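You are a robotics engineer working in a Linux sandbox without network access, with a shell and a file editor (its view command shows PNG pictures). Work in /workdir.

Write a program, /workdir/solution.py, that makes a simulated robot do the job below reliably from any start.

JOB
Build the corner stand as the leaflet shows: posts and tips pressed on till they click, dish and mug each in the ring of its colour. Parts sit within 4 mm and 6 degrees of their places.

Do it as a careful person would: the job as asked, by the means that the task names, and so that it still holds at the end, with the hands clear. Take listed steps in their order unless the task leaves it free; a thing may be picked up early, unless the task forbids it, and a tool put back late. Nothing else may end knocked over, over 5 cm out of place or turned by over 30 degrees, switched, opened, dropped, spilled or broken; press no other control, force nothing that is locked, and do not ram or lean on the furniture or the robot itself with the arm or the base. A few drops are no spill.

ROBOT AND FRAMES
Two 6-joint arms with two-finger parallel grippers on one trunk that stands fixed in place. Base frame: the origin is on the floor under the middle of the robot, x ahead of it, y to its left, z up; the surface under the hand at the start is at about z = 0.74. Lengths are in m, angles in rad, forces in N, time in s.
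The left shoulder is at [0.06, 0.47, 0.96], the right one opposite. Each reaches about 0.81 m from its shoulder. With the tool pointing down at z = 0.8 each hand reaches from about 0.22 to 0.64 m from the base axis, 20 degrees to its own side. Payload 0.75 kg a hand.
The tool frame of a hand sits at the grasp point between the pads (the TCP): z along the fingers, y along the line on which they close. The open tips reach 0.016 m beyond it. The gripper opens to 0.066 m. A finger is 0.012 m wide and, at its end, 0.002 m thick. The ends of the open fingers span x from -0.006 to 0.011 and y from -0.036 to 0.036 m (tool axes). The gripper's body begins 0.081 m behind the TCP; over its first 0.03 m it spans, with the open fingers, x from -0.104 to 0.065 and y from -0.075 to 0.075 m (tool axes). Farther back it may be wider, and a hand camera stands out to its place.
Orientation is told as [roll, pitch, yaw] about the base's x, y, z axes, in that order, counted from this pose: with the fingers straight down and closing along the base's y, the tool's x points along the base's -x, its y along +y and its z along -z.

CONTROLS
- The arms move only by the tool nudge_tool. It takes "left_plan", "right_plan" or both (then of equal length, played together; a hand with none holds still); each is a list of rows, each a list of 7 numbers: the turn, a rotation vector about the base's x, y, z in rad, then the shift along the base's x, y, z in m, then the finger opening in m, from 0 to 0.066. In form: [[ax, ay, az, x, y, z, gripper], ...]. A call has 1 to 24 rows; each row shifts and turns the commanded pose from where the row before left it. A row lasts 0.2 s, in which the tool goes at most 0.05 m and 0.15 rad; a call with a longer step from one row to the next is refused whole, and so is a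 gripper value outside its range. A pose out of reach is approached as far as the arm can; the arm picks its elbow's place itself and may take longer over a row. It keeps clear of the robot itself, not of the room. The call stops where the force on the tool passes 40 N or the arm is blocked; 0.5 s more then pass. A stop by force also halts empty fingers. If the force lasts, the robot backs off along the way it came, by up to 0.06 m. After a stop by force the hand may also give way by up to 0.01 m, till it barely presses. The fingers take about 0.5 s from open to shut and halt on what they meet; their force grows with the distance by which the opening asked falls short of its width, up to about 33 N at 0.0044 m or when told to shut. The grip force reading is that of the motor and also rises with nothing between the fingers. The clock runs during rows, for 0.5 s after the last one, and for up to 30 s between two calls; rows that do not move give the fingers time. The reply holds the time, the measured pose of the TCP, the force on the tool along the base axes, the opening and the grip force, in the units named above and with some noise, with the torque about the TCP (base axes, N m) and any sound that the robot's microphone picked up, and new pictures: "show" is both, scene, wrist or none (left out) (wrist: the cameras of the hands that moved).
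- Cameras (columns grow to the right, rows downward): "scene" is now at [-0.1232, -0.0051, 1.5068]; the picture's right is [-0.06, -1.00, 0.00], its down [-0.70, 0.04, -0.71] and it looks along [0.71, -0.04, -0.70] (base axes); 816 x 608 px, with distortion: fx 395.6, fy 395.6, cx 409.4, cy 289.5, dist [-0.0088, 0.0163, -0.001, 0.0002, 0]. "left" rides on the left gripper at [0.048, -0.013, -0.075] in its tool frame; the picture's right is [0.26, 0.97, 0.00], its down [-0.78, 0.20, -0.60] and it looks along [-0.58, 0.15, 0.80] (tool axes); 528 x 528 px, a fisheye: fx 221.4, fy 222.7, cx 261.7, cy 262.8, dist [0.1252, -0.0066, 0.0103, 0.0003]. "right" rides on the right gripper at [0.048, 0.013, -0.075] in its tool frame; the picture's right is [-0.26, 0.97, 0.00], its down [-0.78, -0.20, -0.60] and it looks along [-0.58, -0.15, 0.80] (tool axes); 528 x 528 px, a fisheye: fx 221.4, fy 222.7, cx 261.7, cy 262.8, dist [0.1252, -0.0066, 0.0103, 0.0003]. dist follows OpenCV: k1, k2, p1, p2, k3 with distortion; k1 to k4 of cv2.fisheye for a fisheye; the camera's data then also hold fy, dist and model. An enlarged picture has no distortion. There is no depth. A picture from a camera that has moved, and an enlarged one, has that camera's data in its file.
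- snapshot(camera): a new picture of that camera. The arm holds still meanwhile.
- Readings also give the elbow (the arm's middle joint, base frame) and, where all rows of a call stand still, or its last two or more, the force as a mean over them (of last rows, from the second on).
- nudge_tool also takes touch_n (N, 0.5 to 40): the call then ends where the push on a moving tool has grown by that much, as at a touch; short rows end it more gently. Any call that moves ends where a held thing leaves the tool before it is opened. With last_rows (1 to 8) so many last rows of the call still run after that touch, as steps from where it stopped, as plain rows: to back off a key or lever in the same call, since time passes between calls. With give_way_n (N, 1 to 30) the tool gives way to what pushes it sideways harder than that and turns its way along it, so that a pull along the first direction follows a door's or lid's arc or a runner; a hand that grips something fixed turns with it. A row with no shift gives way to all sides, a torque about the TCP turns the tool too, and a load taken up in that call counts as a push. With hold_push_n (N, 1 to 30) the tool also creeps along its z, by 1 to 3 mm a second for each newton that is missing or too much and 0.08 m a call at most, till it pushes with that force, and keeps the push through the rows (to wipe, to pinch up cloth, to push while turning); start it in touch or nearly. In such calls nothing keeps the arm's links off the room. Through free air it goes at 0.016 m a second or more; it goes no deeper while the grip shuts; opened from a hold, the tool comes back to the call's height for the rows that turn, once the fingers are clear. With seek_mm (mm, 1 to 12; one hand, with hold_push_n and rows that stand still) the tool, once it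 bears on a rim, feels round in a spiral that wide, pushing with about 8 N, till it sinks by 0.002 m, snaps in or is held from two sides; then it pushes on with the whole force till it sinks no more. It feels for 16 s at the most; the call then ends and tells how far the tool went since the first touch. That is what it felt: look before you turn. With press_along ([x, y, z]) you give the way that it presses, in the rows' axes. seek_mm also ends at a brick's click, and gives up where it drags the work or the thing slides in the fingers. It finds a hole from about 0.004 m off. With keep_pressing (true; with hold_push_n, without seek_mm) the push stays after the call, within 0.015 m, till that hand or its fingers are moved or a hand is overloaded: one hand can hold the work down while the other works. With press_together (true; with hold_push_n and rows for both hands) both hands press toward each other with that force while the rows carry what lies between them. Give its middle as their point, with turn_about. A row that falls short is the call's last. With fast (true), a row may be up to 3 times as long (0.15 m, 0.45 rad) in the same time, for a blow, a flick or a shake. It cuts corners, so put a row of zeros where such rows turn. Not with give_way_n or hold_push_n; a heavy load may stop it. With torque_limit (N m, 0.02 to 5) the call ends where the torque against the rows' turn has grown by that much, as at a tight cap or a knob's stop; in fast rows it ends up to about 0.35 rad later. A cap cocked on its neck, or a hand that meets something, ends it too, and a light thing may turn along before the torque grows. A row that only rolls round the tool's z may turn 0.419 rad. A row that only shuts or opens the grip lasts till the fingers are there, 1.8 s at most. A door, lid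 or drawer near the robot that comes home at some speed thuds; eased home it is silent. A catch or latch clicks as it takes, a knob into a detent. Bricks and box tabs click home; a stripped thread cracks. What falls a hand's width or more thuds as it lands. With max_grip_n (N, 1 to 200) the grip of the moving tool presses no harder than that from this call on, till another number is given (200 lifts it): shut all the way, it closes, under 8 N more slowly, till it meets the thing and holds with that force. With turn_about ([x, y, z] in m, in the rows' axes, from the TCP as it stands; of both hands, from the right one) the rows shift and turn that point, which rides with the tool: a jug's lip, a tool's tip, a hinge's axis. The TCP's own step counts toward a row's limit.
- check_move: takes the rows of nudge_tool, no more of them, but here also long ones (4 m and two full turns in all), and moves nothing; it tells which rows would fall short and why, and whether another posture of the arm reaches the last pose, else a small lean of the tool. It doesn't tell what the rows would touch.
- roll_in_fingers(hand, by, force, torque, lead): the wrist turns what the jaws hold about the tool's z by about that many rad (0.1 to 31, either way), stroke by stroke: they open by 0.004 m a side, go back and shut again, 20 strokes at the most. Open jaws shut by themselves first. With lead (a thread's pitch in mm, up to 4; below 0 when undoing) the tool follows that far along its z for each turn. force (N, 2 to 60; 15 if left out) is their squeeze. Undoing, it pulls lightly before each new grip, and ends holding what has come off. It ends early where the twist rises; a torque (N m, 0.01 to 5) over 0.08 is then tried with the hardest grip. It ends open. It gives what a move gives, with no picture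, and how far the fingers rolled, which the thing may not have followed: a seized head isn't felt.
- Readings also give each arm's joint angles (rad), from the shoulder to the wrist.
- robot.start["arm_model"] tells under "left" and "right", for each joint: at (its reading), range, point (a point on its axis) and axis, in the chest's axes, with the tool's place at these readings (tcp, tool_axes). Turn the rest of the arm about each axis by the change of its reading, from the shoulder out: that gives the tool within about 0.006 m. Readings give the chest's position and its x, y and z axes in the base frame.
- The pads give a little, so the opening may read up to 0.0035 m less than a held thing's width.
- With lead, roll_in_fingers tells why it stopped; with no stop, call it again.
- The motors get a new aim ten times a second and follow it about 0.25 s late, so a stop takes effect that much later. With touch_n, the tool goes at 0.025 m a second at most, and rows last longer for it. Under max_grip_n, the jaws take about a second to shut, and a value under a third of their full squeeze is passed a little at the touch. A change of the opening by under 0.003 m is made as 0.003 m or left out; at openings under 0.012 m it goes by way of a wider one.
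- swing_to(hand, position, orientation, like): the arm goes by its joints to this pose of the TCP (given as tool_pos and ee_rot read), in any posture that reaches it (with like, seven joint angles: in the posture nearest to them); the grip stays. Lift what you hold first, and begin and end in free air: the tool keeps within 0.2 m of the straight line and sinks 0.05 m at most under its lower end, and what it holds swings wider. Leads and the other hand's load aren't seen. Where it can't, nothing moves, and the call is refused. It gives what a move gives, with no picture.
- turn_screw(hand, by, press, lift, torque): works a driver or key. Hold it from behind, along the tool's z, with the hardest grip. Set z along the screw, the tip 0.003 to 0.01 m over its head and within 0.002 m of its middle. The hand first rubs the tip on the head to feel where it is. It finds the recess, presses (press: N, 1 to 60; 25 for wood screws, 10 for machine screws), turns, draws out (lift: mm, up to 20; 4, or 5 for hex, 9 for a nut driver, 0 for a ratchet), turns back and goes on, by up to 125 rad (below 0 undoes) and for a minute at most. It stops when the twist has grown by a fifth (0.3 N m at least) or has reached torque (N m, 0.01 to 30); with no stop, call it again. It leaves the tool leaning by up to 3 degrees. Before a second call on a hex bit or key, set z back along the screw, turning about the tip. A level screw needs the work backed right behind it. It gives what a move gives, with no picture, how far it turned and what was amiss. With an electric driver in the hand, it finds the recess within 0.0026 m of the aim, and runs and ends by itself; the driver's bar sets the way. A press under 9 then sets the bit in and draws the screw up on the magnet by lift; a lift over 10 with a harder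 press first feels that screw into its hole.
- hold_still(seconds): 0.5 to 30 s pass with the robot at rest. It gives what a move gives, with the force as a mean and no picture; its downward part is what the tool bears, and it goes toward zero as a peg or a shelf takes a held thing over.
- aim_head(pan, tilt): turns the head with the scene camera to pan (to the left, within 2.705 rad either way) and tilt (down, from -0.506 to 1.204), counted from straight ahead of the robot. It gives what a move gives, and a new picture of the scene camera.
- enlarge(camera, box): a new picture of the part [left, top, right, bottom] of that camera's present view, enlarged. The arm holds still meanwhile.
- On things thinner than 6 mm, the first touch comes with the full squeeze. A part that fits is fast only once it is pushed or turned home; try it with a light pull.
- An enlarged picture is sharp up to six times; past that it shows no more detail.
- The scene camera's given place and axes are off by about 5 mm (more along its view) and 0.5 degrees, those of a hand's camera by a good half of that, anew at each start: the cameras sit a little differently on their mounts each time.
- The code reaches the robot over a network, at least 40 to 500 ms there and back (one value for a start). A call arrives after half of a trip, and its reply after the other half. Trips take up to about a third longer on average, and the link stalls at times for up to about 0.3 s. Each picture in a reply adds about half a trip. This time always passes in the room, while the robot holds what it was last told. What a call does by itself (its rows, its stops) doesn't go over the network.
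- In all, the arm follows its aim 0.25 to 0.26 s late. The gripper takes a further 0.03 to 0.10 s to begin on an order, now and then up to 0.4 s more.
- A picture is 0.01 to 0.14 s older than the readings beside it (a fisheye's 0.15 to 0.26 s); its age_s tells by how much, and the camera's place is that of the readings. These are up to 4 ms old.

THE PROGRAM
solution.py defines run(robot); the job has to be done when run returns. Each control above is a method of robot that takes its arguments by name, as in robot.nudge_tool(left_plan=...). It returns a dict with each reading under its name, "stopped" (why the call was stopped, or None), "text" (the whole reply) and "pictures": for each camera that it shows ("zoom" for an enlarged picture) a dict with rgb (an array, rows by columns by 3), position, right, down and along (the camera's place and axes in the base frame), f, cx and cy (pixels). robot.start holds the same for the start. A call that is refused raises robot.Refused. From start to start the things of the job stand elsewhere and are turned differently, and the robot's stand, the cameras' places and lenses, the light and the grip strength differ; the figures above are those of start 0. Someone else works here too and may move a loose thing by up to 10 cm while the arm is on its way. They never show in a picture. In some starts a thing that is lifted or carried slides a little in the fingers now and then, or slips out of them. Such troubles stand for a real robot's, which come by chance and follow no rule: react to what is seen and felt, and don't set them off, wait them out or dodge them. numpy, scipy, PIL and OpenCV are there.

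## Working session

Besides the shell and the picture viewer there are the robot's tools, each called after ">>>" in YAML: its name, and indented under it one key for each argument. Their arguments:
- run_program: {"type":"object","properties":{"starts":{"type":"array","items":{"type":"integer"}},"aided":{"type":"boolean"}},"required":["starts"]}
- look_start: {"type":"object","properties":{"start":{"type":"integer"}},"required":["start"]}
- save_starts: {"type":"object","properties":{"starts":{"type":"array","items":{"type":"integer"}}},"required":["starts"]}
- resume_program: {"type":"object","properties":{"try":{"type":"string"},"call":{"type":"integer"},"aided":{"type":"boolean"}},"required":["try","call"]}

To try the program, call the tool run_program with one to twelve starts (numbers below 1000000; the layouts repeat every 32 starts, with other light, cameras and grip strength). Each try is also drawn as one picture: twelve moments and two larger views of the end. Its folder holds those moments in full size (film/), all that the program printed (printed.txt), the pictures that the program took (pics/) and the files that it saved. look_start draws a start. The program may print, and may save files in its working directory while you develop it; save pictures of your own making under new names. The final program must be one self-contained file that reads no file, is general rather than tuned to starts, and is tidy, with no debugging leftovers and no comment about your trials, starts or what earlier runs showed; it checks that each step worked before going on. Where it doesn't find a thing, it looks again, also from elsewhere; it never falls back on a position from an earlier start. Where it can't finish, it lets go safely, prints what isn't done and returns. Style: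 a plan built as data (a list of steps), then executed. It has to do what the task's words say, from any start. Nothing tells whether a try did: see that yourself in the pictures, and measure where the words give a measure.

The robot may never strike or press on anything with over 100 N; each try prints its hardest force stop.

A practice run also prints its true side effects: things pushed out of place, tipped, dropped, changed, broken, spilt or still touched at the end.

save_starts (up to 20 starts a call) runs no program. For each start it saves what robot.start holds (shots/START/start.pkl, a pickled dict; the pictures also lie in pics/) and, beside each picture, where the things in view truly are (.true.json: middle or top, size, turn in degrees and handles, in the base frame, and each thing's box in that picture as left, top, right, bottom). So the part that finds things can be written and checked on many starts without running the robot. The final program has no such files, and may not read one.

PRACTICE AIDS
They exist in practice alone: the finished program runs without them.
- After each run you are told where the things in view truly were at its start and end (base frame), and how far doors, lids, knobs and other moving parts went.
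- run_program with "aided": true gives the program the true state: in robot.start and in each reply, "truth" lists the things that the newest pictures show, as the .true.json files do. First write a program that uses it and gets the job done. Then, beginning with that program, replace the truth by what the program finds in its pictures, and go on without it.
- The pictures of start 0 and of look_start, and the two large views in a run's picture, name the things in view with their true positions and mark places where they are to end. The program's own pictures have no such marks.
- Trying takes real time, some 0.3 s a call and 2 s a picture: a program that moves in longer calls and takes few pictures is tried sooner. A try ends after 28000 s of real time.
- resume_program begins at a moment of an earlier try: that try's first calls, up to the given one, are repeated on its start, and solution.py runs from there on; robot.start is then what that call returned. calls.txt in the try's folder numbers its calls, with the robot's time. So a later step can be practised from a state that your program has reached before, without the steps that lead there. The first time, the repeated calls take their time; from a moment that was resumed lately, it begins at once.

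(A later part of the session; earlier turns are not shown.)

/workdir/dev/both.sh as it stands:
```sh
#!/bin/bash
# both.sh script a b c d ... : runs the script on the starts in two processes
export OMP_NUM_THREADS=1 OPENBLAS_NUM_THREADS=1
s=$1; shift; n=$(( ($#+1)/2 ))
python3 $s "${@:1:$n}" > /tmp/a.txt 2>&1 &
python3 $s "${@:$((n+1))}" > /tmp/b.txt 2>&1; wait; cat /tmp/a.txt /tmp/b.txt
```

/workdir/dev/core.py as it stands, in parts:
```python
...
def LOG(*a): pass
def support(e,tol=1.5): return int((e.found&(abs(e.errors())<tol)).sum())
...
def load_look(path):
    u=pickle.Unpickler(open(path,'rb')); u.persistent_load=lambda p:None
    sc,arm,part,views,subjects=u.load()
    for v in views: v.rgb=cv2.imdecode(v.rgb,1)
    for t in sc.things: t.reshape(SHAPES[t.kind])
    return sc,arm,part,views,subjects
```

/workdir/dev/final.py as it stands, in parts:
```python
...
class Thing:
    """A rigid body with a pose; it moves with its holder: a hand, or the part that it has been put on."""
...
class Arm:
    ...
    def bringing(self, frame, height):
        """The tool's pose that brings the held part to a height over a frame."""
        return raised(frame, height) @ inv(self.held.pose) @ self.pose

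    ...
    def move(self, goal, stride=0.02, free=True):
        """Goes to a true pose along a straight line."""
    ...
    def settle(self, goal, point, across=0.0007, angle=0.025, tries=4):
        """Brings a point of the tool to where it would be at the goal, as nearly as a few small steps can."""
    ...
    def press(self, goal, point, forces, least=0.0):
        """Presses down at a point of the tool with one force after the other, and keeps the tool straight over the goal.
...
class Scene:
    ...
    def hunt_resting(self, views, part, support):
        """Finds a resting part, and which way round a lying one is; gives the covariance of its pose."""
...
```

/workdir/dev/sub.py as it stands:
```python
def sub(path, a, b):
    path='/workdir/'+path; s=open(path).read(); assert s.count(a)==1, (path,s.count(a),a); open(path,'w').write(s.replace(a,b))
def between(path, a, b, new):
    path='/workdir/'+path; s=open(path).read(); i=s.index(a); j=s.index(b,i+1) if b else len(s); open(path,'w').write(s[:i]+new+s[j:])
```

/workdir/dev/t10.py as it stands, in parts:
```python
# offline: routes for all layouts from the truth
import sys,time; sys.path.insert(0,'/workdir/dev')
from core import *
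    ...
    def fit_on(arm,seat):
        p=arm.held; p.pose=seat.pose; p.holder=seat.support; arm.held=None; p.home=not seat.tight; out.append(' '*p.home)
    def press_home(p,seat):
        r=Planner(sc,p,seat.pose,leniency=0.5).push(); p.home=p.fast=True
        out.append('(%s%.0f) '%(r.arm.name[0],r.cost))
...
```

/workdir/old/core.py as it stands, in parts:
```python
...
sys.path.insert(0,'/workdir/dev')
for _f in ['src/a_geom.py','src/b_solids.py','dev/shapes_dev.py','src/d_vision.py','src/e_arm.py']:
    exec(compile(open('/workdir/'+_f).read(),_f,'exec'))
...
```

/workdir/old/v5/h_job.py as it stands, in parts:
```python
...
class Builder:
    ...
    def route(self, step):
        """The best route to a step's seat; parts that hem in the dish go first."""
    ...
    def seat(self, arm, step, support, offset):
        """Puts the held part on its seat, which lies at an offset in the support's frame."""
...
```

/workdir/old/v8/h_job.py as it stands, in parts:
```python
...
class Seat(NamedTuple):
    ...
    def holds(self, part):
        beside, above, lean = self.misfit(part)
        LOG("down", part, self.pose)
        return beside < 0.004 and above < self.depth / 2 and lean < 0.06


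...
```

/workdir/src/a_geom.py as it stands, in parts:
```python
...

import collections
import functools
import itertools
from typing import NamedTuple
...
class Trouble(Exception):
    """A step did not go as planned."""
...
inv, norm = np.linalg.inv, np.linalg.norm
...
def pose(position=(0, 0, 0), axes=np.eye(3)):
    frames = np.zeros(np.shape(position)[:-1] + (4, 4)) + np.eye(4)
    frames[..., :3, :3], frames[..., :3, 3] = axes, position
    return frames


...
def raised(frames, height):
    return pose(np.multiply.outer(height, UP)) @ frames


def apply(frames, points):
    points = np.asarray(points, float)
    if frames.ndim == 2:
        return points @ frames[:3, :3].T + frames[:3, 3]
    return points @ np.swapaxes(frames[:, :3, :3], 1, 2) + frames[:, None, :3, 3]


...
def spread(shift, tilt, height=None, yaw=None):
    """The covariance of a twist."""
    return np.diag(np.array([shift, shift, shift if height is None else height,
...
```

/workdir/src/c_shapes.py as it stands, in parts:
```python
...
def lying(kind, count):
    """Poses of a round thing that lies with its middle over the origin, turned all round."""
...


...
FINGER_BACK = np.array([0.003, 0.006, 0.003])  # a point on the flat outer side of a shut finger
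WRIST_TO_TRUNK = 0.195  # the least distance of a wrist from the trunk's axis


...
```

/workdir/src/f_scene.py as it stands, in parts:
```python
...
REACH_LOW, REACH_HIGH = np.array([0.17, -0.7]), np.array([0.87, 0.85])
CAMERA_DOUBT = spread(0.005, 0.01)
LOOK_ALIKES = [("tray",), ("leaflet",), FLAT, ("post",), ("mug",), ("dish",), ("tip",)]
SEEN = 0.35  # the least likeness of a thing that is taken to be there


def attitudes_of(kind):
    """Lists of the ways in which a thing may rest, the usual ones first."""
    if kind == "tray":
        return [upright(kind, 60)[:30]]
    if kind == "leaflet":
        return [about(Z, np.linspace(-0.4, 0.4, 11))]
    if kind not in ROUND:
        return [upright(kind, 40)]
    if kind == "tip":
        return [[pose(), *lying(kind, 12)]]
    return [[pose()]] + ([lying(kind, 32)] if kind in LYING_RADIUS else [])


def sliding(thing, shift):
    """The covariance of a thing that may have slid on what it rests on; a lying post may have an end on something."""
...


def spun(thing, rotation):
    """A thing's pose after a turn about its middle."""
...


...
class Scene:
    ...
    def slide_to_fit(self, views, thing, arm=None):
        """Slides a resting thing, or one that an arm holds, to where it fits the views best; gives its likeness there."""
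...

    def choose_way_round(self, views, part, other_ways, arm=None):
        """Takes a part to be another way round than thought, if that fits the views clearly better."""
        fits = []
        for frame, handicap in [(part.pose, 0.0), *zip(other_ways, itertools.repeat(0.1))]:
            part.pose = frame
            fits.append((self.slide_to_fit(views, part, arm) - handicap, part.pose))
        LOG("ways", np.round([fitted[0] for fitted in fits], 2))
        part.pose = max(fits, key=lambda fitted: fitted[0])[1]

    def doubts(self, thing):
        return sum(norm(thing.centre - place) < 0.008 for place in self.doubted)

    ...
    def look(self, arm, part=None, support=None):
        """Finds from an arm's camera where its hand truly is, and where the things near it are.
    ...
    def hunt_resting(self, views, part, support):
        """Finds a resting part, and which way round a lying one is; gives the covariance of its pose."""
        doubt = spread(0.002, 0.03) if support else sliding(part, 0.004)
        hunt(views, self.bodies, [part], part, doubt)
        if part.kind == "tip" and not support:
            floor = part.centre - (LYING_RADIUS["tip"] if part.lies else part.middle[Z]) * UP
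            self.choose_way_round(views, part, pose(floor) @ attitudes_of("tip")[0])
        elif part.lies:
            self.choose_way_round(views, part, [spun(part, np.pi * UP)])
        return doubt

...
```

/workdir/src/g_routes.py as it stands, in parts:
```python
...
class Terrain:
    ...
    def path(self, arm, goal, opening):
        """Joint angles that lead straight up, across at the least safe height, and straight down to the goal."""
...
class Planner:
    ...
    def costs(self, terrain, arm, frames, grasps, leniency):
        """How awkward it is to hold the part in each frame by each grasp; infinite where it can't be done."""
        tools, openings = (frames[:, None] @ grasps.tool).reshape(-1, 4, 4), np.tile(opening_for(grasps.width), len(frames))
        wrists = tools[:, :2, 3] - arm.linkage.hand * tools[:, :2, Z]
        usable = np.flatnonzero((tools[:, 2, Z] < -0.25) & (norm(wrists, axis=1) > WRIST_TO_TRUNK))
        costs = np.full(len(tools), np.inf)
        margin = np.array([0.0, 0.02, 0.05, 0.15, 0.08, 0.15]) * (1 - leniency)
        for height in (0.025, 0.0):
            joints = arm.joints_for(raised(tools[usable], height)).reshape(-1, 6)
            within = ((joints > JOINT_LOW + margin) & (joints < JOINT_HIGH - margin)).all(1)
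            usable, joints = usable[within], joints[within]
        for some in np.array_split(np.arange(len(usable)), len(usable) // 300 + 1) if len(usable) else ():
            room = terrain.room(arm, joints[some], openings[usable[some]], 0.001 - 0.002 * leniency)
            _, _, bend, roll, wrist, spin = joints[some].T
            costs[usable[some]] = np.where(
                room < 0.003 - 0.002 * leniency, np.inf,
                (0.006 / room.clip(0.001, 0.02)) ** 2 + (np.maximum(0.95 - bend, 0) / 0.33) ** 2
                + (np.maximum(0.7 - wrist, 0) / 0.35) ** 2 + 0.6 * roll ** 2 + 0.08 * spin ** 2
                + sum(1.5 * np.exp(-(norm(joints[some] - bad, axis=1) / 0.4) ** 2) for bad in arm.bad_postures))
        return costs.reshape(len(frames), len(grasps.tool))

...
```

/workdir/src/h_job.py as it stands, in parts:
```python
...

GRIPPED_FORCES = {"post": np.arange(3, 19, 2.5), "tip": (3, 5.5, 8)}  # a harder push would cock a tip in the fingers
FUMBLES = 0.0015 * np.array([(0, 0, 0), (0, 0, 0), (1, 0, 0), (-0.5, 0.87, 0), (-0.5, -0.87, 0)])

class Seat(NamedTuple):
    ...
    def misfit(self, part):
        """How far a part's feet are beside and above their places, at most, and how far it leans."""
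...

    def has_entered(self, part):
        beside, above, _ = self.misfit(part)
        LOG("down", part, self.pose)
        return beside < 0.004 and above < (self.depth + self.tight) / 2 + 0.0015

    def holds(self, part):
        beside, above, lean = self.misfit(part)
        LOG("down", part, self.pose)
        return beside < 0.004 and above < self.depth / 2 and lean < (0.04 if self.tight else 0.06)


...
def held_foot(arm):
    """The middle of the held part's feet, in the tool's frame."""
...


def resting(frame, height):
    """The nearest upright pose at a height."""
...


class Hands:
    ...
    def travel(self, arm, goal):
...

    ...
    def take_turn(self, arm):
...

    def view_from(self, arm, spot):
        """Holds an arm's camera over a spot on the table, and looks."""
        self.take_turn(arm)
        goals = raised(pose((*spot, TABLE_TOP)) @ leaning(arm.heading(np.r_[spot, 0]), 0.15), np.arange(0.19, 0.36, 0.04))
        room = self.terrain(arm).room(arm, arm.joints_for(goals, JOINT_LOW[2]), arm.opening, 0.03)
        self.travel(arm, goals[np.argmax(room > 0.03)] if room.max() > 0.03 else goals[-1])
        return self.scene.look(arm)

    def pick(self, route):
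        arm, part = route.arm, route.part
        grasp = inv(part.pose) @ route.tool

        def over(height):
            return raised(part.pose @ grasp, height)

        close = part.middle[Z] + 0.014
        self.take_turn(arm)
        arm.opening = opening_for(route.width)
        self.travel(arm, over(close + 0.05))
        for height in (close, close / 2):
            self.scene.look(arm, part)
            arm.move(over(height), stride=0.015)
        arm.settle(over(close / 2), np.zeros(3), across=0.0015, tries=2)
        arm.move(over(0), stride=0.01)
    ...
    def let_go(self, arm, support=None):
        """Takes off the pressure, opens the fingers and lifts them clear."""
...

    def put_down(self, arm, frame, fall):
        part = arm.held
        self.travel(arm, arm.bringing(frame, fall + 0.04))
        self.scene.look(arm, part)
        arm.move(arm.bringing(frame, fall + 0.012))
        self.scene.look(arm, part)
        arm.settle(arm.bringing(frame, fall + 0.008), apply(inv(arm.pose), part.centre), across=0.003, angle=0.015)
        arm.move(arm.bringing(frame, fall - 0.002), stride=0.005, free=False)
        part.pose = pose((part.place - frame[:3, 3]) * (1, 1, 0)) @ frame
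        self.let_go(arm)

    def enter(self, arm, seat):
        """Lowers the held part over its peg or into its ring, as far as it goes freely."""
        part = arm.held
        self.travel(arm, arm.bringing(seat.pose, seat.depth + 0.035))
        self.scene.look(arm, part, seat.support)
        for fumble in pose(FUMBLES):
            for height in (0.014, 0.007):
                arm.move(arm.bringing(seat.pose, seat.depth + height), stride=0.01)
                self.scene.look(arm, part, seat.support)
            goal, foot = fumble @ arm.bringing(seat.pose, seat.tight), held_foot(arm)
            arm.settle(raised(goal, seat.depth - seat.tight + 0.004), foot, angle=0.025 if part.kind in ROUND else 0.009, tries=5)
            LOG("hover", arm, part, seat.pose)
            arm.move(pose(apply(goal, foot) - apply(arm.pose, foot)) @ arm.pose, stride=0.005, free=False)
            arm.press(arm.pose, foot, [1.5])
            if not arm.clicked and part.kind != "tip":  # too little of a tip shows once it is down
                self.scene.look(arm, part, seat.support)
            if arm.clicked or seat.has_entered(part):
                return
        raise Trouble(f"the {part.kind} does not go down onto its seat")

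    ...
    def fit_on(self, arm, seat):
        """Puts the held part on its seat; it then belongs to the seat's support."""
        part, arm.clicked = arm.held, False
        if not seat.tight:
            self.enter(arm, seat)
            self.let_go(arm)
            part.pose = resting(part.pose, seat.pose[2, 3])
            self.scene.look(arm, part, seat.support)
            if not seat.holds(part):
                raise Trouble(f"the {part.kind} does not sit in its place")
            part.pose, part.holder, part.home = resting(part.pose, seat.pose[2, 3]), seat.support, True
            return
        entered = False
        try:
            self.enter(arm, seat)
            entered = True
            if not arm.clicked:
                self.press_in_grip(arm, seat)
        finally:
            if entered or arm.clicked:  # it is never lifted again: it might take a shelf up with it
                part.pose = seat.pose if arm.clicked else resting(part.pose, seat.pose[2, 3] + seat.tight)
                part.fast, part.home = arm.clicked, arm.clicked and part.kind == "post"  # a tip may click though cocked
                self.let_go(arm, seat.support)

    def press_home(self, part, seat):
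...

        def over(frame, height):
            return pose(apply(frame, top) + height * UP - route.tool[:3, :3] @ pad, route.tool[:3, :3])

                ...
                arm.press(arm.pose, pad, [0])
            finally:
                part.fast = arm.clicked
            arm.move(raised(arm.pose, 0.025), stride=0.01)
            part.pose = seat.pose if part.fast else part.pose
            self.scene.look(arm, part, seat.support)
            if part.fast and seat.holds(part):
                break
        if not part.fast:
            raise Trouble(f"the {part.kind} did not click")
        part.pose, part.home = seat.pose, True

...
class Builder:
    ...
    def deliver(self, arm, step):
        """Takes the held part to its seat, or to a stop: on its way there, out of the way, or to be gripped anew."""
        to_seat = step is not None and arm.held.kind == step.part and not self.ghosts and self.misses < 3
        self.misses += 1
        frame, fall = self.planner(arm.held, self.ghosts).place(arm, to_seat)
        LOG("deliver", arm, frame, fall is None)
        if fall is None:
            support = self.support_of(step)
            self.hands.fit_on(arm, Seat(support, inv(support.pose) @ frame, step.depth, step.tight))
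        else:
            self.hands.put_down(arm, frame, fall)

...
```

```bash
cd /workdir; mkdir -p old/v9 && cp src/*.py old/v9/; cat > /tmp/e1.py <<'E'
import sys; sys.path.insert(0,'/workdir/dev')
from sub import *
sub('src/a_geom.py','import collections\n','import collections\nimport contextlib\n')
H='src/h_job.py'
sub(H,'GRIPPED_FORCES = {"post": np.arange(3, 19, 2.5), "tip": (3, 5.5, 8)}  # a harder push would cock a tip in the fingers\n',
      'GRIPPED_FORCES = np.arange(3, 19, 2.5)\n')
sub(H,'return beside < 0.004 and above < (self.depth + self.tight) / 2 + 0.0015',
      'return beside < 0.004 and above < min((self.depth + self.tight) / 2 + 0.0015, self.depth - 0.0017)')
sub(H,'lean < (0.04 if self.tight else 0.06)','lean < 0.06')
between(H,'            if not arm.clicked and part.kind != "tip":','    def press_home(','''            if part.kind == "tip":  # it catches on the very top of its peg
                self.press_in_grip(arm, seat, GRIPPED_FORCES[:3])
            elif not arm.clicked:
                self.scene.look(arm, part, seat.support)
            if arm.clicked or seat.has_entered(part):
                return
        raise Trouble(f"the {part.kind} does not go down onto its seat")

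    def press_in_grip(self, arm, seat, forces):
        """Sets the held part straight on its peg and presses on it; unless it clicks, sees how far it has gone."""
        goal, foot = arm.bringing(seat.pose, 0), held_foot(arm)
        if not arm.clicked:
            arm.press(pose(apply(arm.pose, foot) - apply(goal, foot)) @ goal, foot, forces)
        if not arm.clicked:
            with contextlib.suppress(Trouble):  # if the cameras cannot tell, the readings do
                self.scene.look(arm, arm.held, seat.support)

    def set_in(self, arm, seat):
        """Puts the held part on a seat that takes no push; it then belongs to the seat's support."""
        part = arm.held
        self.enter(arm, seat)
        self.let_go(arm)
        part.pose = resting(part.pose, seat.pose[2, 3])
        self.scene.look(arm, part, seat.support)
        if not seat.holds(part):
            raise Trouble(f"the {part.kind} does not sit in its place")
        part.pose, part.holder, part.home = resting(part.pose, seat.pose[2, 3]), seat.support, True

    def press_on(self, arm, seat):
        """Presses a held post till it clicks, and a tip, which cocks in the fingers, just till it stays on."""
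        part = arm.held
        try:
            self.enter(arm, seat)
            if part.kind == "post":
                self.press_in_grip(arm, seat, GRIPPED_FORCES)
            else:
                for force in GRIPPED_FORCES[3:]:
                    if seat.misfit(part)[1] > seat.tight + 0.0003:
                        self.press_in_grip(arm, seat, [force, force])
        finally:
            if arm.clicked or seat.has_entered(part):  # it is never lifted again: it would take a shelf up with it
                part.pose = raised(seat.pose, 0 if arm.clicked else seat.tight)
                part.fast, part.home = arm.clicked, arm.clicked and part.kind == "post"  # a tip may click though cocked
                self.let_go(arm, seat.support)

''')
sub(H,'''        part = arm.held
        self.travel(arm, arm.bringing(seat.pose, seat.depth + 0.035))''','''        part, arm.clicked = arm.held, False
        self.travel(arm, arm.bringing(seat.pose, seat.depth + 0.035))''')
between(H,'        def over(frame, height):\n            return pose(apply(frame, top)','        if not part.fast:\n            raise Trouble(f"the {part.kind} did not click")','''        self.take_turn(arm)
        arm.opening, arm.clicked = 0.0, part.fast
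        self.travel(arm, raised(route.tool, 0.03))
        self.scene.look(arm, part, seat.support)
        for _ in range(3):
            touch = raised(route.tool, max(seat.misfit(part)[1], 0))
            arm.move(raised(touch, 0.009), stride=0.01)
            arm.settle(raised(touch, 0.007), pad, across=0.0015, tries=2)
            try:
                arm.move(touch, stride=0.005, free=False)
                arm.press(touch, pad, [6])
                arm.press(route.tool, pad, np.arange(8, 37, 4.0), least=32)
                arm.press(arm.pose, pad, [0])
            finally:
                part.fast = arm.clicked
            arm.move(raised(arm.pose, 0.025), stride=0.01)
            part.pose = seat.pose if part.fast else part.pose
            self.scene.look(arm, part, seat.support)
            if part.fast and seat.holds(part):
                break
''')
sub(H,'''            self.hands.fit_on(arm, Seat(support, inv(support.pose) @ frame, step.depth, step.tight))''',
'''            fit_on = self.hands.press_on if step.tight else self.hands.set_in
            fit_on(arm, Seat(support, inv(support.pose) @ frame, step.depth, step.tight))''')
F='src/f_scene.py'
sub(F,"SEEN = 0.35  # the least likeness of a thing that is taken to be there\n","SEEN, PLAIN = 0.35, 0.55  # the likeness of a thing that is taken to be there, and of one that is plain to see\n")
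sub(F,'return [[pose(), *lying(kind, 12)]]','return [[pose(), *lying(kind, 12)], [spun(Thing(kind, pose()), (0, np.pi, 0))]]')
between(F,'        fits = []\n        for frame, handicap','    def doubts(','''        fits = []
        for frame in [part.pose, *other_ways]:
            part.pose = frame
            fits.append((self.slide_to_fit(views, part, arm), part.pose))
        LOG("ways", np.round([fitted[0] for fitted in fits], 2))
        best = max(fits, key=lambda fitted: fitted[0])
        part.pose = (best if best[0] > max(fits[0][0] + 0.1, PLAIN) else fits[0])[1]

''')
sub(F,'''        doubt = spread(0.002, 0.03) if support else sliding(part, 0.004)
''','''        doubt = ON_PEG_DOUBT if part.holder else spread(0.002, 0.03) if support else sliding(part, 0.004)
''')
sub(F,'pose(floor) @ attitudes_of("tip")[0]','pose(floor) @ np.concatenate(attitudes_of("tip"))')
sub(F,'CAMERA_DOUBT = spread(0.005, 0.01)\n','CAMERA_DOUBT, ON_PEG_DOUBT = spread(0.005, 0.01), spread(0.0006, 0.06, height=0.002)\n')
sub('src/c_shapes.py',"WRIST_TO_TRUNK = 0.195  # the least distance of a wrist from the trunk's axis\n",
"HAND_BULGE = np.array([(-0.115, 0, -0.147)])  # the corner of the hand that stands out farthest\n"
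"WRIST_TO_TRUNK, BODY_FRONT = 0.195, 0.16  # the least distance of a wrist from the trunk's axis, and x of the bulge\n")
G='src/g_routes.py'
sub(G,"usable = np.flatnonzero((tools[:, 2, Z] < -0.25) & (norm(wrists, axis=1) > WRIST_TO_TRUNK))",
"""usable = np.flatnonzero((tools[:, 2, Z] < -0.25) & (norm(wrists, axis=1) > WRIST_TO_TRUNK)
                                & (apply(tools, HAND_BULGE)[:, 0, X] > BODY_FRONT))""")
sub(G,"sum(1.5 * np.exp(","sum(2.5 * np.exp(")
E
python3 /tmp/e1.py && grep -n "def press_home" -A32 src/h_job.py; cat dev/t10.py | head -60
```

```text
186:    def press_home(self, part, seat):
187-        """Presses on a part with the flat side of a finger till it has clicked and stands straight."""
188-        route = Planner(self.scene, part, seat.pose, leniency=0.5).push()
189-        if np.isinf(route.cost):
190-            raise Trouble(f"no arm can press on the {part.kind}")
191-        arm, top = route.arm, 2 * part.middle
192-        pad = apply(inv(route.tool) @ seat.pose, top)
193-        LOG("push", route)
194-
195-        self.take_turn(arm)
196-        arm.opening, arm.clicked = 0.0, part.fast
197-        self.travel(arm, raised(route.tool, 0.03))
198-        self.scene.look(arm, part, seat.support)
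199-        for _ in range(3):
200-            touch = raised(route.tool, max(seat.misfit(part)[1], 0))
201-            arm.move(raised(touch, 0.009), stride=0.01)
202-            arm.settle(raised(touch, 0.007), pad, across=0.0015, tries=2)
203-            try:
204-                arm.move(touch, stride=0.005, free=False)
205-                arm.press(touch, pad, [6])
206-                arm.press(route.tool, pad, np.arange(8, 37, 4.0), least=32)
207-                arm.press(arm.pose, pad, [0])
208-            finally:
209-                part.fast = arm.clicked
210-            arm.move(raised(arm.pose, 0.025), stride=0.01)
211-            part.pose = seat.pose if part.fast else part.pose
212-            self.scene.look(arm, part, seat.support)
213-            if part.fast and seat.holds(part):
214-                break
215-        if not part.fast:
216-            raise Trouble(f"the {part.kind} did not click")
217-        part.pose, part.home = seat.pose, True
218-
# offline: routes for all layouts from the truth
import sys,time; sys.path.insert(0,'/workdir/dev')
from core import *
import json
def all_truth(s):
    seen=[]
    for cam in('scene','left','right'):
        for t in json.load(open(f'/workdir/shots/{s}/pics/000_{cam}.true.json'))['things']:
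            if not any(u['name']==t['name'] and u['centre']==t['centre'] for u in seen): seen.append(t)
    return seen
def setup(s):
    class R: Refused=ValueError; start=pickle.load(open(f'/workdir/shots/{s}/start.pkl','rb'))
    b=Builder(R,leaflet_plan()); sc=b.scene; sc.things=truth_things(all_truth(s)); base,=sc.of_kind('base')
    if not sc.of_kind('leaflet'): sc.things.append(Thing('leaflet',flat_pose(base.centre[0]+0.2,base.centre[1],0.74)))
    if len(sc.of_kind('tray'))<2:
        P=np.mean([p.place for p in sc.of_kind('post')],0); S=np.mean([p.centre for p in sc.of_kind('soap shelf','mug shelf')],0)
        for c in (P,S):
            if all(norm(t.place[:2]-c[:2])>0.1 for t in sc.of_kind('tray')): sc.things.append(Thing('tray',flat_pose(c[0],c[1],0.74)))
    return b,sc,base
if __name__=='__main__':
  import core
  for s in map(int,sys.argv[1:]):
    b,sc,base=setup(s); out=[]; t0=time.time()
    def pick(r):
        g=inv(r.part.pose)@r.tool; r.arm.hand.pose=r.tool; r.arm.gap=r.width; r.arm.held=r.part; r.part.holder=r.arm.hand
        out.append('%s%s%.1f/%.0f'%(r.part.kind[0]+'*' if r.ghosts else '',r.arm.name[0].upper() if r.width>0.004 else r.arm.name[0],np.arccos(-r.tool[2,2]),r.cost))
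        if r.part.kind=='post' and not r.part.lies and r.part.place[2]>.743: sc.things.append(Thing('tray pin',pose(r.part.place)))
    def fit_on(arm,seat):
        p=arm.held; p.pose=seat.pose; p.holder=seat.support; arm.held=None; p.home=not seat.tight; out.append(' '*p.home)
    def press_home(p,seat):
        r=Planner(sc,p,seat.pose,leniency=0.5).push(); p.home=p.fast=True
        out.append('(%s%.0f) '%(r.arm.name[0],r.cost))
    def put_down(arm,f,fall): p=arm.held; p.pose=f; p.holder=None; arm.held=None; out.append('>'+'!'*bool(fall))
    b.hands.pick,b.hands.fit_on,b.hands.put_down,b.hands.press_home=pick,fit_on,put_down,press_home; b.prepared=True; b.take_stock=b.hands.get_clear=lambda:None; b.look_around=lambda v:None
    core.print=lambda t:out.append('[%s]'%t[:45])
    b.build(); print(s,'%.0fs'%(time.time()-t0),''.join(out).replace('[The stand is built.]',''),flush=True)
```

```bash
cd /workdir; cat > /tmp/e2.py <<'E'
import sys; sys.path.insert(0,'/workdir/dev')
from sub import *
H='src/h_job.py'
between(H,'        arm, top = route.arm, 2 * part.middle','                arm.press(arm.pose, pad, [0])','''        arm, push = route.arm, inv(seat.pose) @ route.tool
        pad = apply(inv(push), 2 * part.middle)
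        LOG("push", route)
        self.take_turn(arm)
        arm.opening, arm.clicked = 0.0, part.fast
        self.travel(arm, raised(route.tool, 0.03))
        self.scene.look(arm, part, seat.support)
        for _ in range(3):
            touch = raised(seat.pose @ push, max(seat.misfit(part)[1], 0))
            arm.move(raised(touch, 0.009), stride=0.01)
            arm.settle(raised(touch, 0.007), pad, across=0.0015, tries=2)
            try:
                arm.move(touch, stride=0.005, free=False)
                arm.press(touch, pad, [6])
                arm.press(seat.pose @ push, pad, np.arange(8, 37, 4.0), least=32)
''')
sub('dev/t10.py','b.hands.pick,b.hands.fit_on,b.hands.put_down,b.hands.press_home=pick,fit_on,put_down,press_home','b.hands.pick,b.hands.set_in,b.hands.press_on,b.hands.put_down,b.hands.press_home=pick,fit_on,fit_on,put_down,press_home')
E
python3 /tmp/e2.py; cat > dev/t31.py <<'E'
# offline: way-round scores on dumped looks of loose tips
import sys; sys.path.insert(0,'/workdir/dev')
from core import *
import core
for d in sys.argv[1:]:
  out=[]
  for f in sorted(glob.glob(f'/workdir/runs/{d}/dbg*_tip.jpg')):
    n=int(os.path.basename(f)[3:6]); sc,arm,part,views,subjects=load_look(f'/workdir/runs/{d}/look{n:03d}.pk')
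    if part.holder: continue
    def LOG(tag,v): out.append('%d%s:%.2f/%.2f/%.2f/%.2f'%(n,'L' if part.lies else 'U',v[0],v[1]if len(v)>2 else 0,max(v[2:-1]),v[-1]))
    core.LOG=LOG; sc.hunt_resting(views,part,None)
  print(d,' '.join(out),flush=True)
E
bash dev/both.sh dev/t31.py 032_start2 032_start9 032_start13 032_start20 032_start22 032_start23 032_start30 032_start31
```

```text
032_start2 72U:0.88/0.84/0.75/0.53 73U:0.84/0.90/0.58/0.47 79U:0.86/0.86/0.48/0.54 80U:0.81/0.80/0.47/0.50 86U:0.78/0.40/0.79/0.32 87U:0.82/0.50/0.81/0.58 90U:0.62/0.44/0.63/0.32 91U:0.73/0.50/0.73/0.37
032_start9 5U:0.83/0.84/0.56/0.49 6U:0.91/0.92/0.67/0.50 66U:0.58/0.55/0.47/0.49 67U:0.80/0.80/0.40/0.50 73U:0.94/0.94/0.65/0.62 74U:0.82/0.82/0.62/0.44 82U:0.84/0.85/0.57/0.49 83U:0.75/0.80/0.54/0.49
032_start13 62U:0.88/0.88/0.64/0.56 63U:0.84/0.84/0.52/0.38 69U:0.86/0.86/0.46/0.53 70U:0.80/0.80/0.49/0.53 76U:0.82/0.82/0.63/0.51 77U:0.43/0.42/0.43/0.24 78U:0.85/0.85/0.58/0.45 79U:0.64/0.64/0.46/0.29 82U:0.77/0.77/0.49/0.56 83U:0.83/0.85/0.47/0.64
032_start20 70U:0.69/0.70/0.50/0.35 71U:0.85/0.86/0.64/0.39 77U:0.76/0.76/0.58/0.51 78U:0.84/0.83/0.67/0.50 83U:0.49/0.46/0.33/0.30 84U:0.59/0.53/0.44/0.35 85U:0.45/0.47/0.43/0.35 86U:0.52/0.49/0.50/0.35
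032_start22 62U:0.79/0.78/0.55/0.52 63U:0.77/0.77/0.58/0.53 69U:0.83/0.83/0.53/0.60 70U:0.90/0.90/0.51/0.53 76U:-0.00/-0.00/-0.00/0.00 77U:0.72/0.44/0.73/0.31 78U:0.75/0.46/0.75/0.29
032_start23 5U:0.82/0.81/0.52/0.53 6U:0.89/0.88/0.59/0.40 68U:0.76/0.75/0.49/0.58 69U:0.89/0.89/0.51/0.54 75U:0.80/0.81/0.56/0.52 76U:0.80/0.81/0.61/0.42 82U:0.93/0.93/0.79/0.67 83U:0.86/0.89/0.62/0.48
032_start30 5U:0.84/0.84/0.57/0.52 6U:0.83/0.82/0.61/0.53 9U:0.64/0.35/0.65/0.30 10U:0.56/0.44/0.65/0.29 82U:0.79/0.79/0.44/0.53 83U:0.91/0.91/0.54/0.48 89U:0.92/0.91/0.64/0.58 90U:0.89/0.89/0.49/0.57 97U:0.80/0.79/0.42/0.44 98U:0.77/0.71/0.53/0.36 103U:0.64/0.61/0.43/0.37 104U:0.77/0.73/0.46/0.46 109U:0.51/0.33/0.43/0.26 110U:0.48/0.52/0.48/0.26 133U:0.40/0.30/0.40/0.27 138U:0.39/0.29/0.18/0.17 143U:0.41/0.39/0.50/0.25 148U:0.37/0.40/0.26/0.22 157U:0.21/0.21/0.26/0.09
032_start31 5U:0.68/0.33/0.68/0.29 6U:0.80/0.51/0.80/0.49 68U:0.85/0.86/0.56/0.55 69U:0.87/0.84/0.54/0.40 75U:0.90/0.90/0.68/0.62 76U:0.87/0.87/0.66/0.51 82U:0.68/0.52/0.68/0.37 83U:0.75/0.56/0.76/0.35 84U:0.79/0.54/0.81/0.40 85U:0.86/0.64/0.86/0.57 86U:0.79/0.42/0.79/0.25
```

```bash
cd /workdir; time bash dev/both.sh dev/t10.py $(seq 0 31) | sort -n | cut -c1-230
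```

```text
0 15s R0.6/1(l1) R0.4/1(r1) R0.3/0(l1) l0.1/1 r0.3/0 R0.8/1(l1) R0.5/1(r1) R0.4/1(l1) l0.3/1 R0.9/4(l1) R0.9/3(r1) R0.6/2(l1) R0.6/1 
1 27s L0.7/2(l1) R0.6/1(l1) R0.7/2(l1) l0.1/0 r0.6/1 L0.9/3(l1) R0.7/1(l1) R0.8/2(l1) l0.1/0 L0.3/1(l1) L0.6/2(l1) R0.9/4(l1) R0.8/2 
2 39s R0.7/2(l1) R0.3/0(r1) R0.4/1(l1) l0.1/1 r0.4/0 R0.8/1(l1) R0.4/1(r1) R0.5/1(l1) l0.3/1 R0.9/5(l1) R0.6/2(r1) R0.1/10>R0.7/2(l1) R0.6/1 
3 25s t*L0.3/6>L0.4/1(l1) L0.3/0(l1) L0.7/2(l0) l0.0/0 l0.7/2 L0.5/0(l1) L0.6/1(l1) L0.8/3(l1) l0.1/0 L0.0/1(l1) L0.3/1(l1) L0.5/1(l1) R0.9/10>L0.4/0 
4 23s t*L0.3/5>L0.4/1(l1) L0.3/0(l1) L0.7/2(l0) l0.0/0 l0.6/2 L0.5/0(l1) L0.6/1(l1) L0.8/3(l1) l0.1/0 L0.0/1(l1) L0.5/1(l1) L0.0/1(l1) R0.4/5>L0.1/0 
5 33s t*L0.4/6>L0.7/2(l1) L0.5/0(l1) L0.9/3(l0) l0.1/0 r0.8/2 L0.6/1(l1) R0.8/2(l1) R0.9/3(l1) l0.1/0 L0.0/0(l1) L0.4/1(l1) L0.8/4(l1) R1.0/3 
6 19s L0.4/1(l1) L0.3/0(l1) L0.7/2(l1) l0.1/0 l0.7/3 L0.5/0(l1) L0.6/1(l1) L0.9/4(l1) l0.1/0 L0.3/3(l1) L0.5/2(l1) L0.7/2(l1) L0.9/4 
7 23s R0.7/1(l1) R0.3/0(r1) R0.5/1(l1) l0.0/0 r0.4/0 R0.8/1(l1) R0.4/1(r1) R0.6/1(l1) l0.2/0 L0.5/1(l1) R0.5/2(r1) R1.0/4(l1) R0.7/1 
8 22s R0.7/3(l1) R0.4/0(r1) R0.6/1(l1) l0.0/0 r0.5/1 R0.9/2(l1) R0.5/1(r1) R0.7/1(l1) l0.1/0 L0.5/2(l1) R0.7/2(r1) R0.8/4(l1) R0.7/1 
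9 21s t*L0.5/7>L0.6/1(l1) R0.6/1(l1) R0.8/2(l1) l0.1/0 r0.7/2 L0.8/3(l1) R0.7/1(l1) R0.9/2(l1) l0.1/0 L0.3/1(l1) R0.8/2(l1) L0.8/4(l1) R0.9/2 
10 21s L0.6/1(l1) R0.5/1(r1) R0.6/2(l1) l0.1/0 r0.6/1 R0.9/3(l1) R0.6/1(r1) R0.7/1(l1) l0.1/0 L0.7/2(l1) R0.8/2(r1) R0.9/3(l1) R0.8/1 
11 22s R0.8/4(l1) R0.5/1(l1) R0.5/1(l1) l0.0/0 r0.6/1 R0.9/3(l1) R0.7/1(l1) R0.6/1(l1) l0.2/0 L0.7/3(l1) R0.8/4(r1) R0.7/3(l1) R0.8/1 
12 21s L0.8/3(l1) R0.7/2(l1) R0.7/1(l1) l0.1/0 r0.7/2 L0.6/1(l1) R0.8/2(l1) R0.8/1(l1) l0.1/0 L0.5/1(l1) L0.7/2(r1) R0.9/4(l1) R0.9/2 
13 23s R0.7/3(l1) R0.4/0(r1) R0.7/2(l1) l0.0/0 r0.6/1 R0.9/2(l1) R0.4/1(r1) R0.8/2(l1) l0.2/0 L0.9/4(l1) R0.7/2(r1) R0.8/5(l1) R0.8/1 
14 27s R0.8/4(l1) R0.5/1(r1) R0.6/1(l1) l0.0/0 r0.6/1 L0.8/2(l1) R0.6/1(l1) R0.8/1(l1) l0.2/0 L0.8/6(l1) R0.7/2(r1) R0.9/3(l1) R0.8/1 
15 21s R0.9/4(l1) R0.7/2(r2) R0.5/1(l1) l0.2/2 r0.6/1 R1.0/3(l1) R0.8/2(r1) R0.6/1(l1) l0.5/1 L0.5/2(l1) R0.9/4(r1) R0.8/2(l1) R0.8/1 
16 31s L0.7/2(l1) R0.7/2(r2) R0.8/4(l1) l0.0/1 r0.7/2 L0.9/4(l1) R0.8/1(l1) R0.9/3(l1) l0.3/0 L0.5/1(l1) R0.9/3(r1) R0.8/9>L0.5/1(l1) R0.9/3 
17 30s t*L0.6/8>L0.7/2(l1) R0.6/1(l1) R0.9/4(l1) l0.0/0 r0.4/7>l0.3/0 L0.9/4(l1) R0.7/1(r1) R1.0/3(l1) l0.2/0 L0.6/1(l1) R0.9/3(r1) L0.5/1(l1) R0.9/2 
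18 26s R0.8/3(l1) R0.5/1(r1) R0.5/1(l1) l0.3/2 r0.6/1 R0.9/2(l1) R0.6/1(r1) R0.7/1(l1) l0.4/1 L0.8/4(l1) R0.9/3(r1) R0.8/3(l1) R0.8/1 
19 24s L0.4/1(l1) L0.4/0(l1) L0.7/2(l1) l0.1/0 r0.8/8>l0.3/0 L0.5/0(l1) L0.7/1(l1) L0.8/3(l1) l0.1/0 L0.2/1(l1) L0.4/1(l1) L0.5/2(l1) R0.4/5>L0.1/0 
20 40s L0.6/1(l1) L0.8/2(l1) L0.8/2(l1) l0.0/0 r0.6/7>l0.1/0 R0.3/6>L0.3/0(l1) R1.0/3(l1) R0.3/5>L0.3/0(l1) l0.2/0 L0.5/1(l1) L0.5/3(l1) L0.7/3(l1) R0.8/8>L0.3/0 
21 16s L0.6/1(l1) L0.8/2(l1) R0.6/2(l1) l0.1/0 r0.8/2 L0.8/3(l1) R0.9/2(l1) R0.8/1(l1) l0.1/0 L0.0/1(l1) L0.6/2(r1) R0.8/4(l1) R0.9/2 
22 22s L0.6/1(l1) R0.6/1(l1) R0.6/2(l1) l0.1/0 r0.6/1 L0.8/3(l1) R0.7/1(l1) R0.8/1(l1) l0.1/0 L0.2/1(l1) L0.7/2(r1) R0.9/5(l1) R0.8/2 
23 26s t*L0.7/8>L0.6/1(l1) R0.5/1(l1) R0.6/2(l1) l0.1/0 r0.6/1 R0.9/3(l1) R0.6/1(l1) R0.8/1(l1) l0.1/0 L0.4/1(l1) R0.7/2(l1) R0.8/4(l1) R0.8/3 
24 22s L0.5/1(l1) L0.7/2(l1) R0.7/3(l1) l0.0/0 r0.8/3 L0.7/2(l1) R0.9/2(l1) R0.9/2(l1) l0.2/0 L0.4/1(l1) L0.8/3(r2) L0.7/3(l1) R1.0/3 
25 21s t*L0.2/6>L0.4/1(l1) L0.3/0(l1) L0.7/2(l0) l0.1/0 l0.6/2 L0.5/0(l1) L0.6/1(l1) L0.8/3(l1) l0.1/0 L0.0/1(l1) L0.6/2(l1) L0.2/1(l1) R1.1/4 
26 32s L0.7/2(l1) R0.6/2(l1) R0.9/3(l1) l0.0/0 r0.8/2 L0.9/4(l1) R0.7/1(l1) R1.0/3(l1) l0.3/0 L0.6/2(l1) R0.9/3(r1) R0.6/8>L0.5/1(l1) R0.9/4 
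27 33s L0.7/2(l1) L0.5/0(l1) L0.6/1(l1) l0.1/0 r0.3/7>l0.1/0 L0.8/2(l1) R0.9/2(l1) R0.9/2(l1) l0.1/0 L0.5/1(l1) L0.6/2(r1) R0.3/8>L0.5/1(l1) R1.0/3 
28 23s L0.6/1(l1) R0.6/2(l1) R0.6/1(l1) l0.1/0 r0.6/1 L0.7/3(l1) R0.7/1(l1) R0.7/1(l1) l0.1/0 L0.5/1(l1) L0.7/3(r1) R0.8/3(l1) R0.8/1 
29 22s L0.6/1(l1) R0.6/1(l1) R0.6/2(l1) l0.1/0 r0.6/1 L0.8/3(l1) R0.7/1(l1) R0.8/1(l1) l0.1/0 L0.3/1(l1) R0.8/4(r1) R0.8/5(l1) R0.8/2 
30 49s t*L0.6/8>t*L0.6/8>L0.6/1(l1) L0.7/2(l1) L0.8/2(l1) l0.0/0 m*R0.4/6>p*R0.3/6>r0.4/6>l0.2/0 L0.6/1(l1) R1.0/3(l1) R0.5/6>L0.2/0(l1) l0.2/0 L0.4/1(l1) L0.8/3(l1) L0.5/1(l1) L0.3/0 
31 30s t*L0.3/17>R0.8/3(l1) R0.4/0(r1) R0.7/2(l1) l0.1/0 r0.6/1 L0.6/1(l1) R0.4/1(r1) R0.8/2(l1) l0.1/0 L0.6/1(l1) L0.6/3(l1) L0.7/3(l1) R0.8/1 
real	7m30.279s
user	13m37.526s
sys	0m2.519s
```

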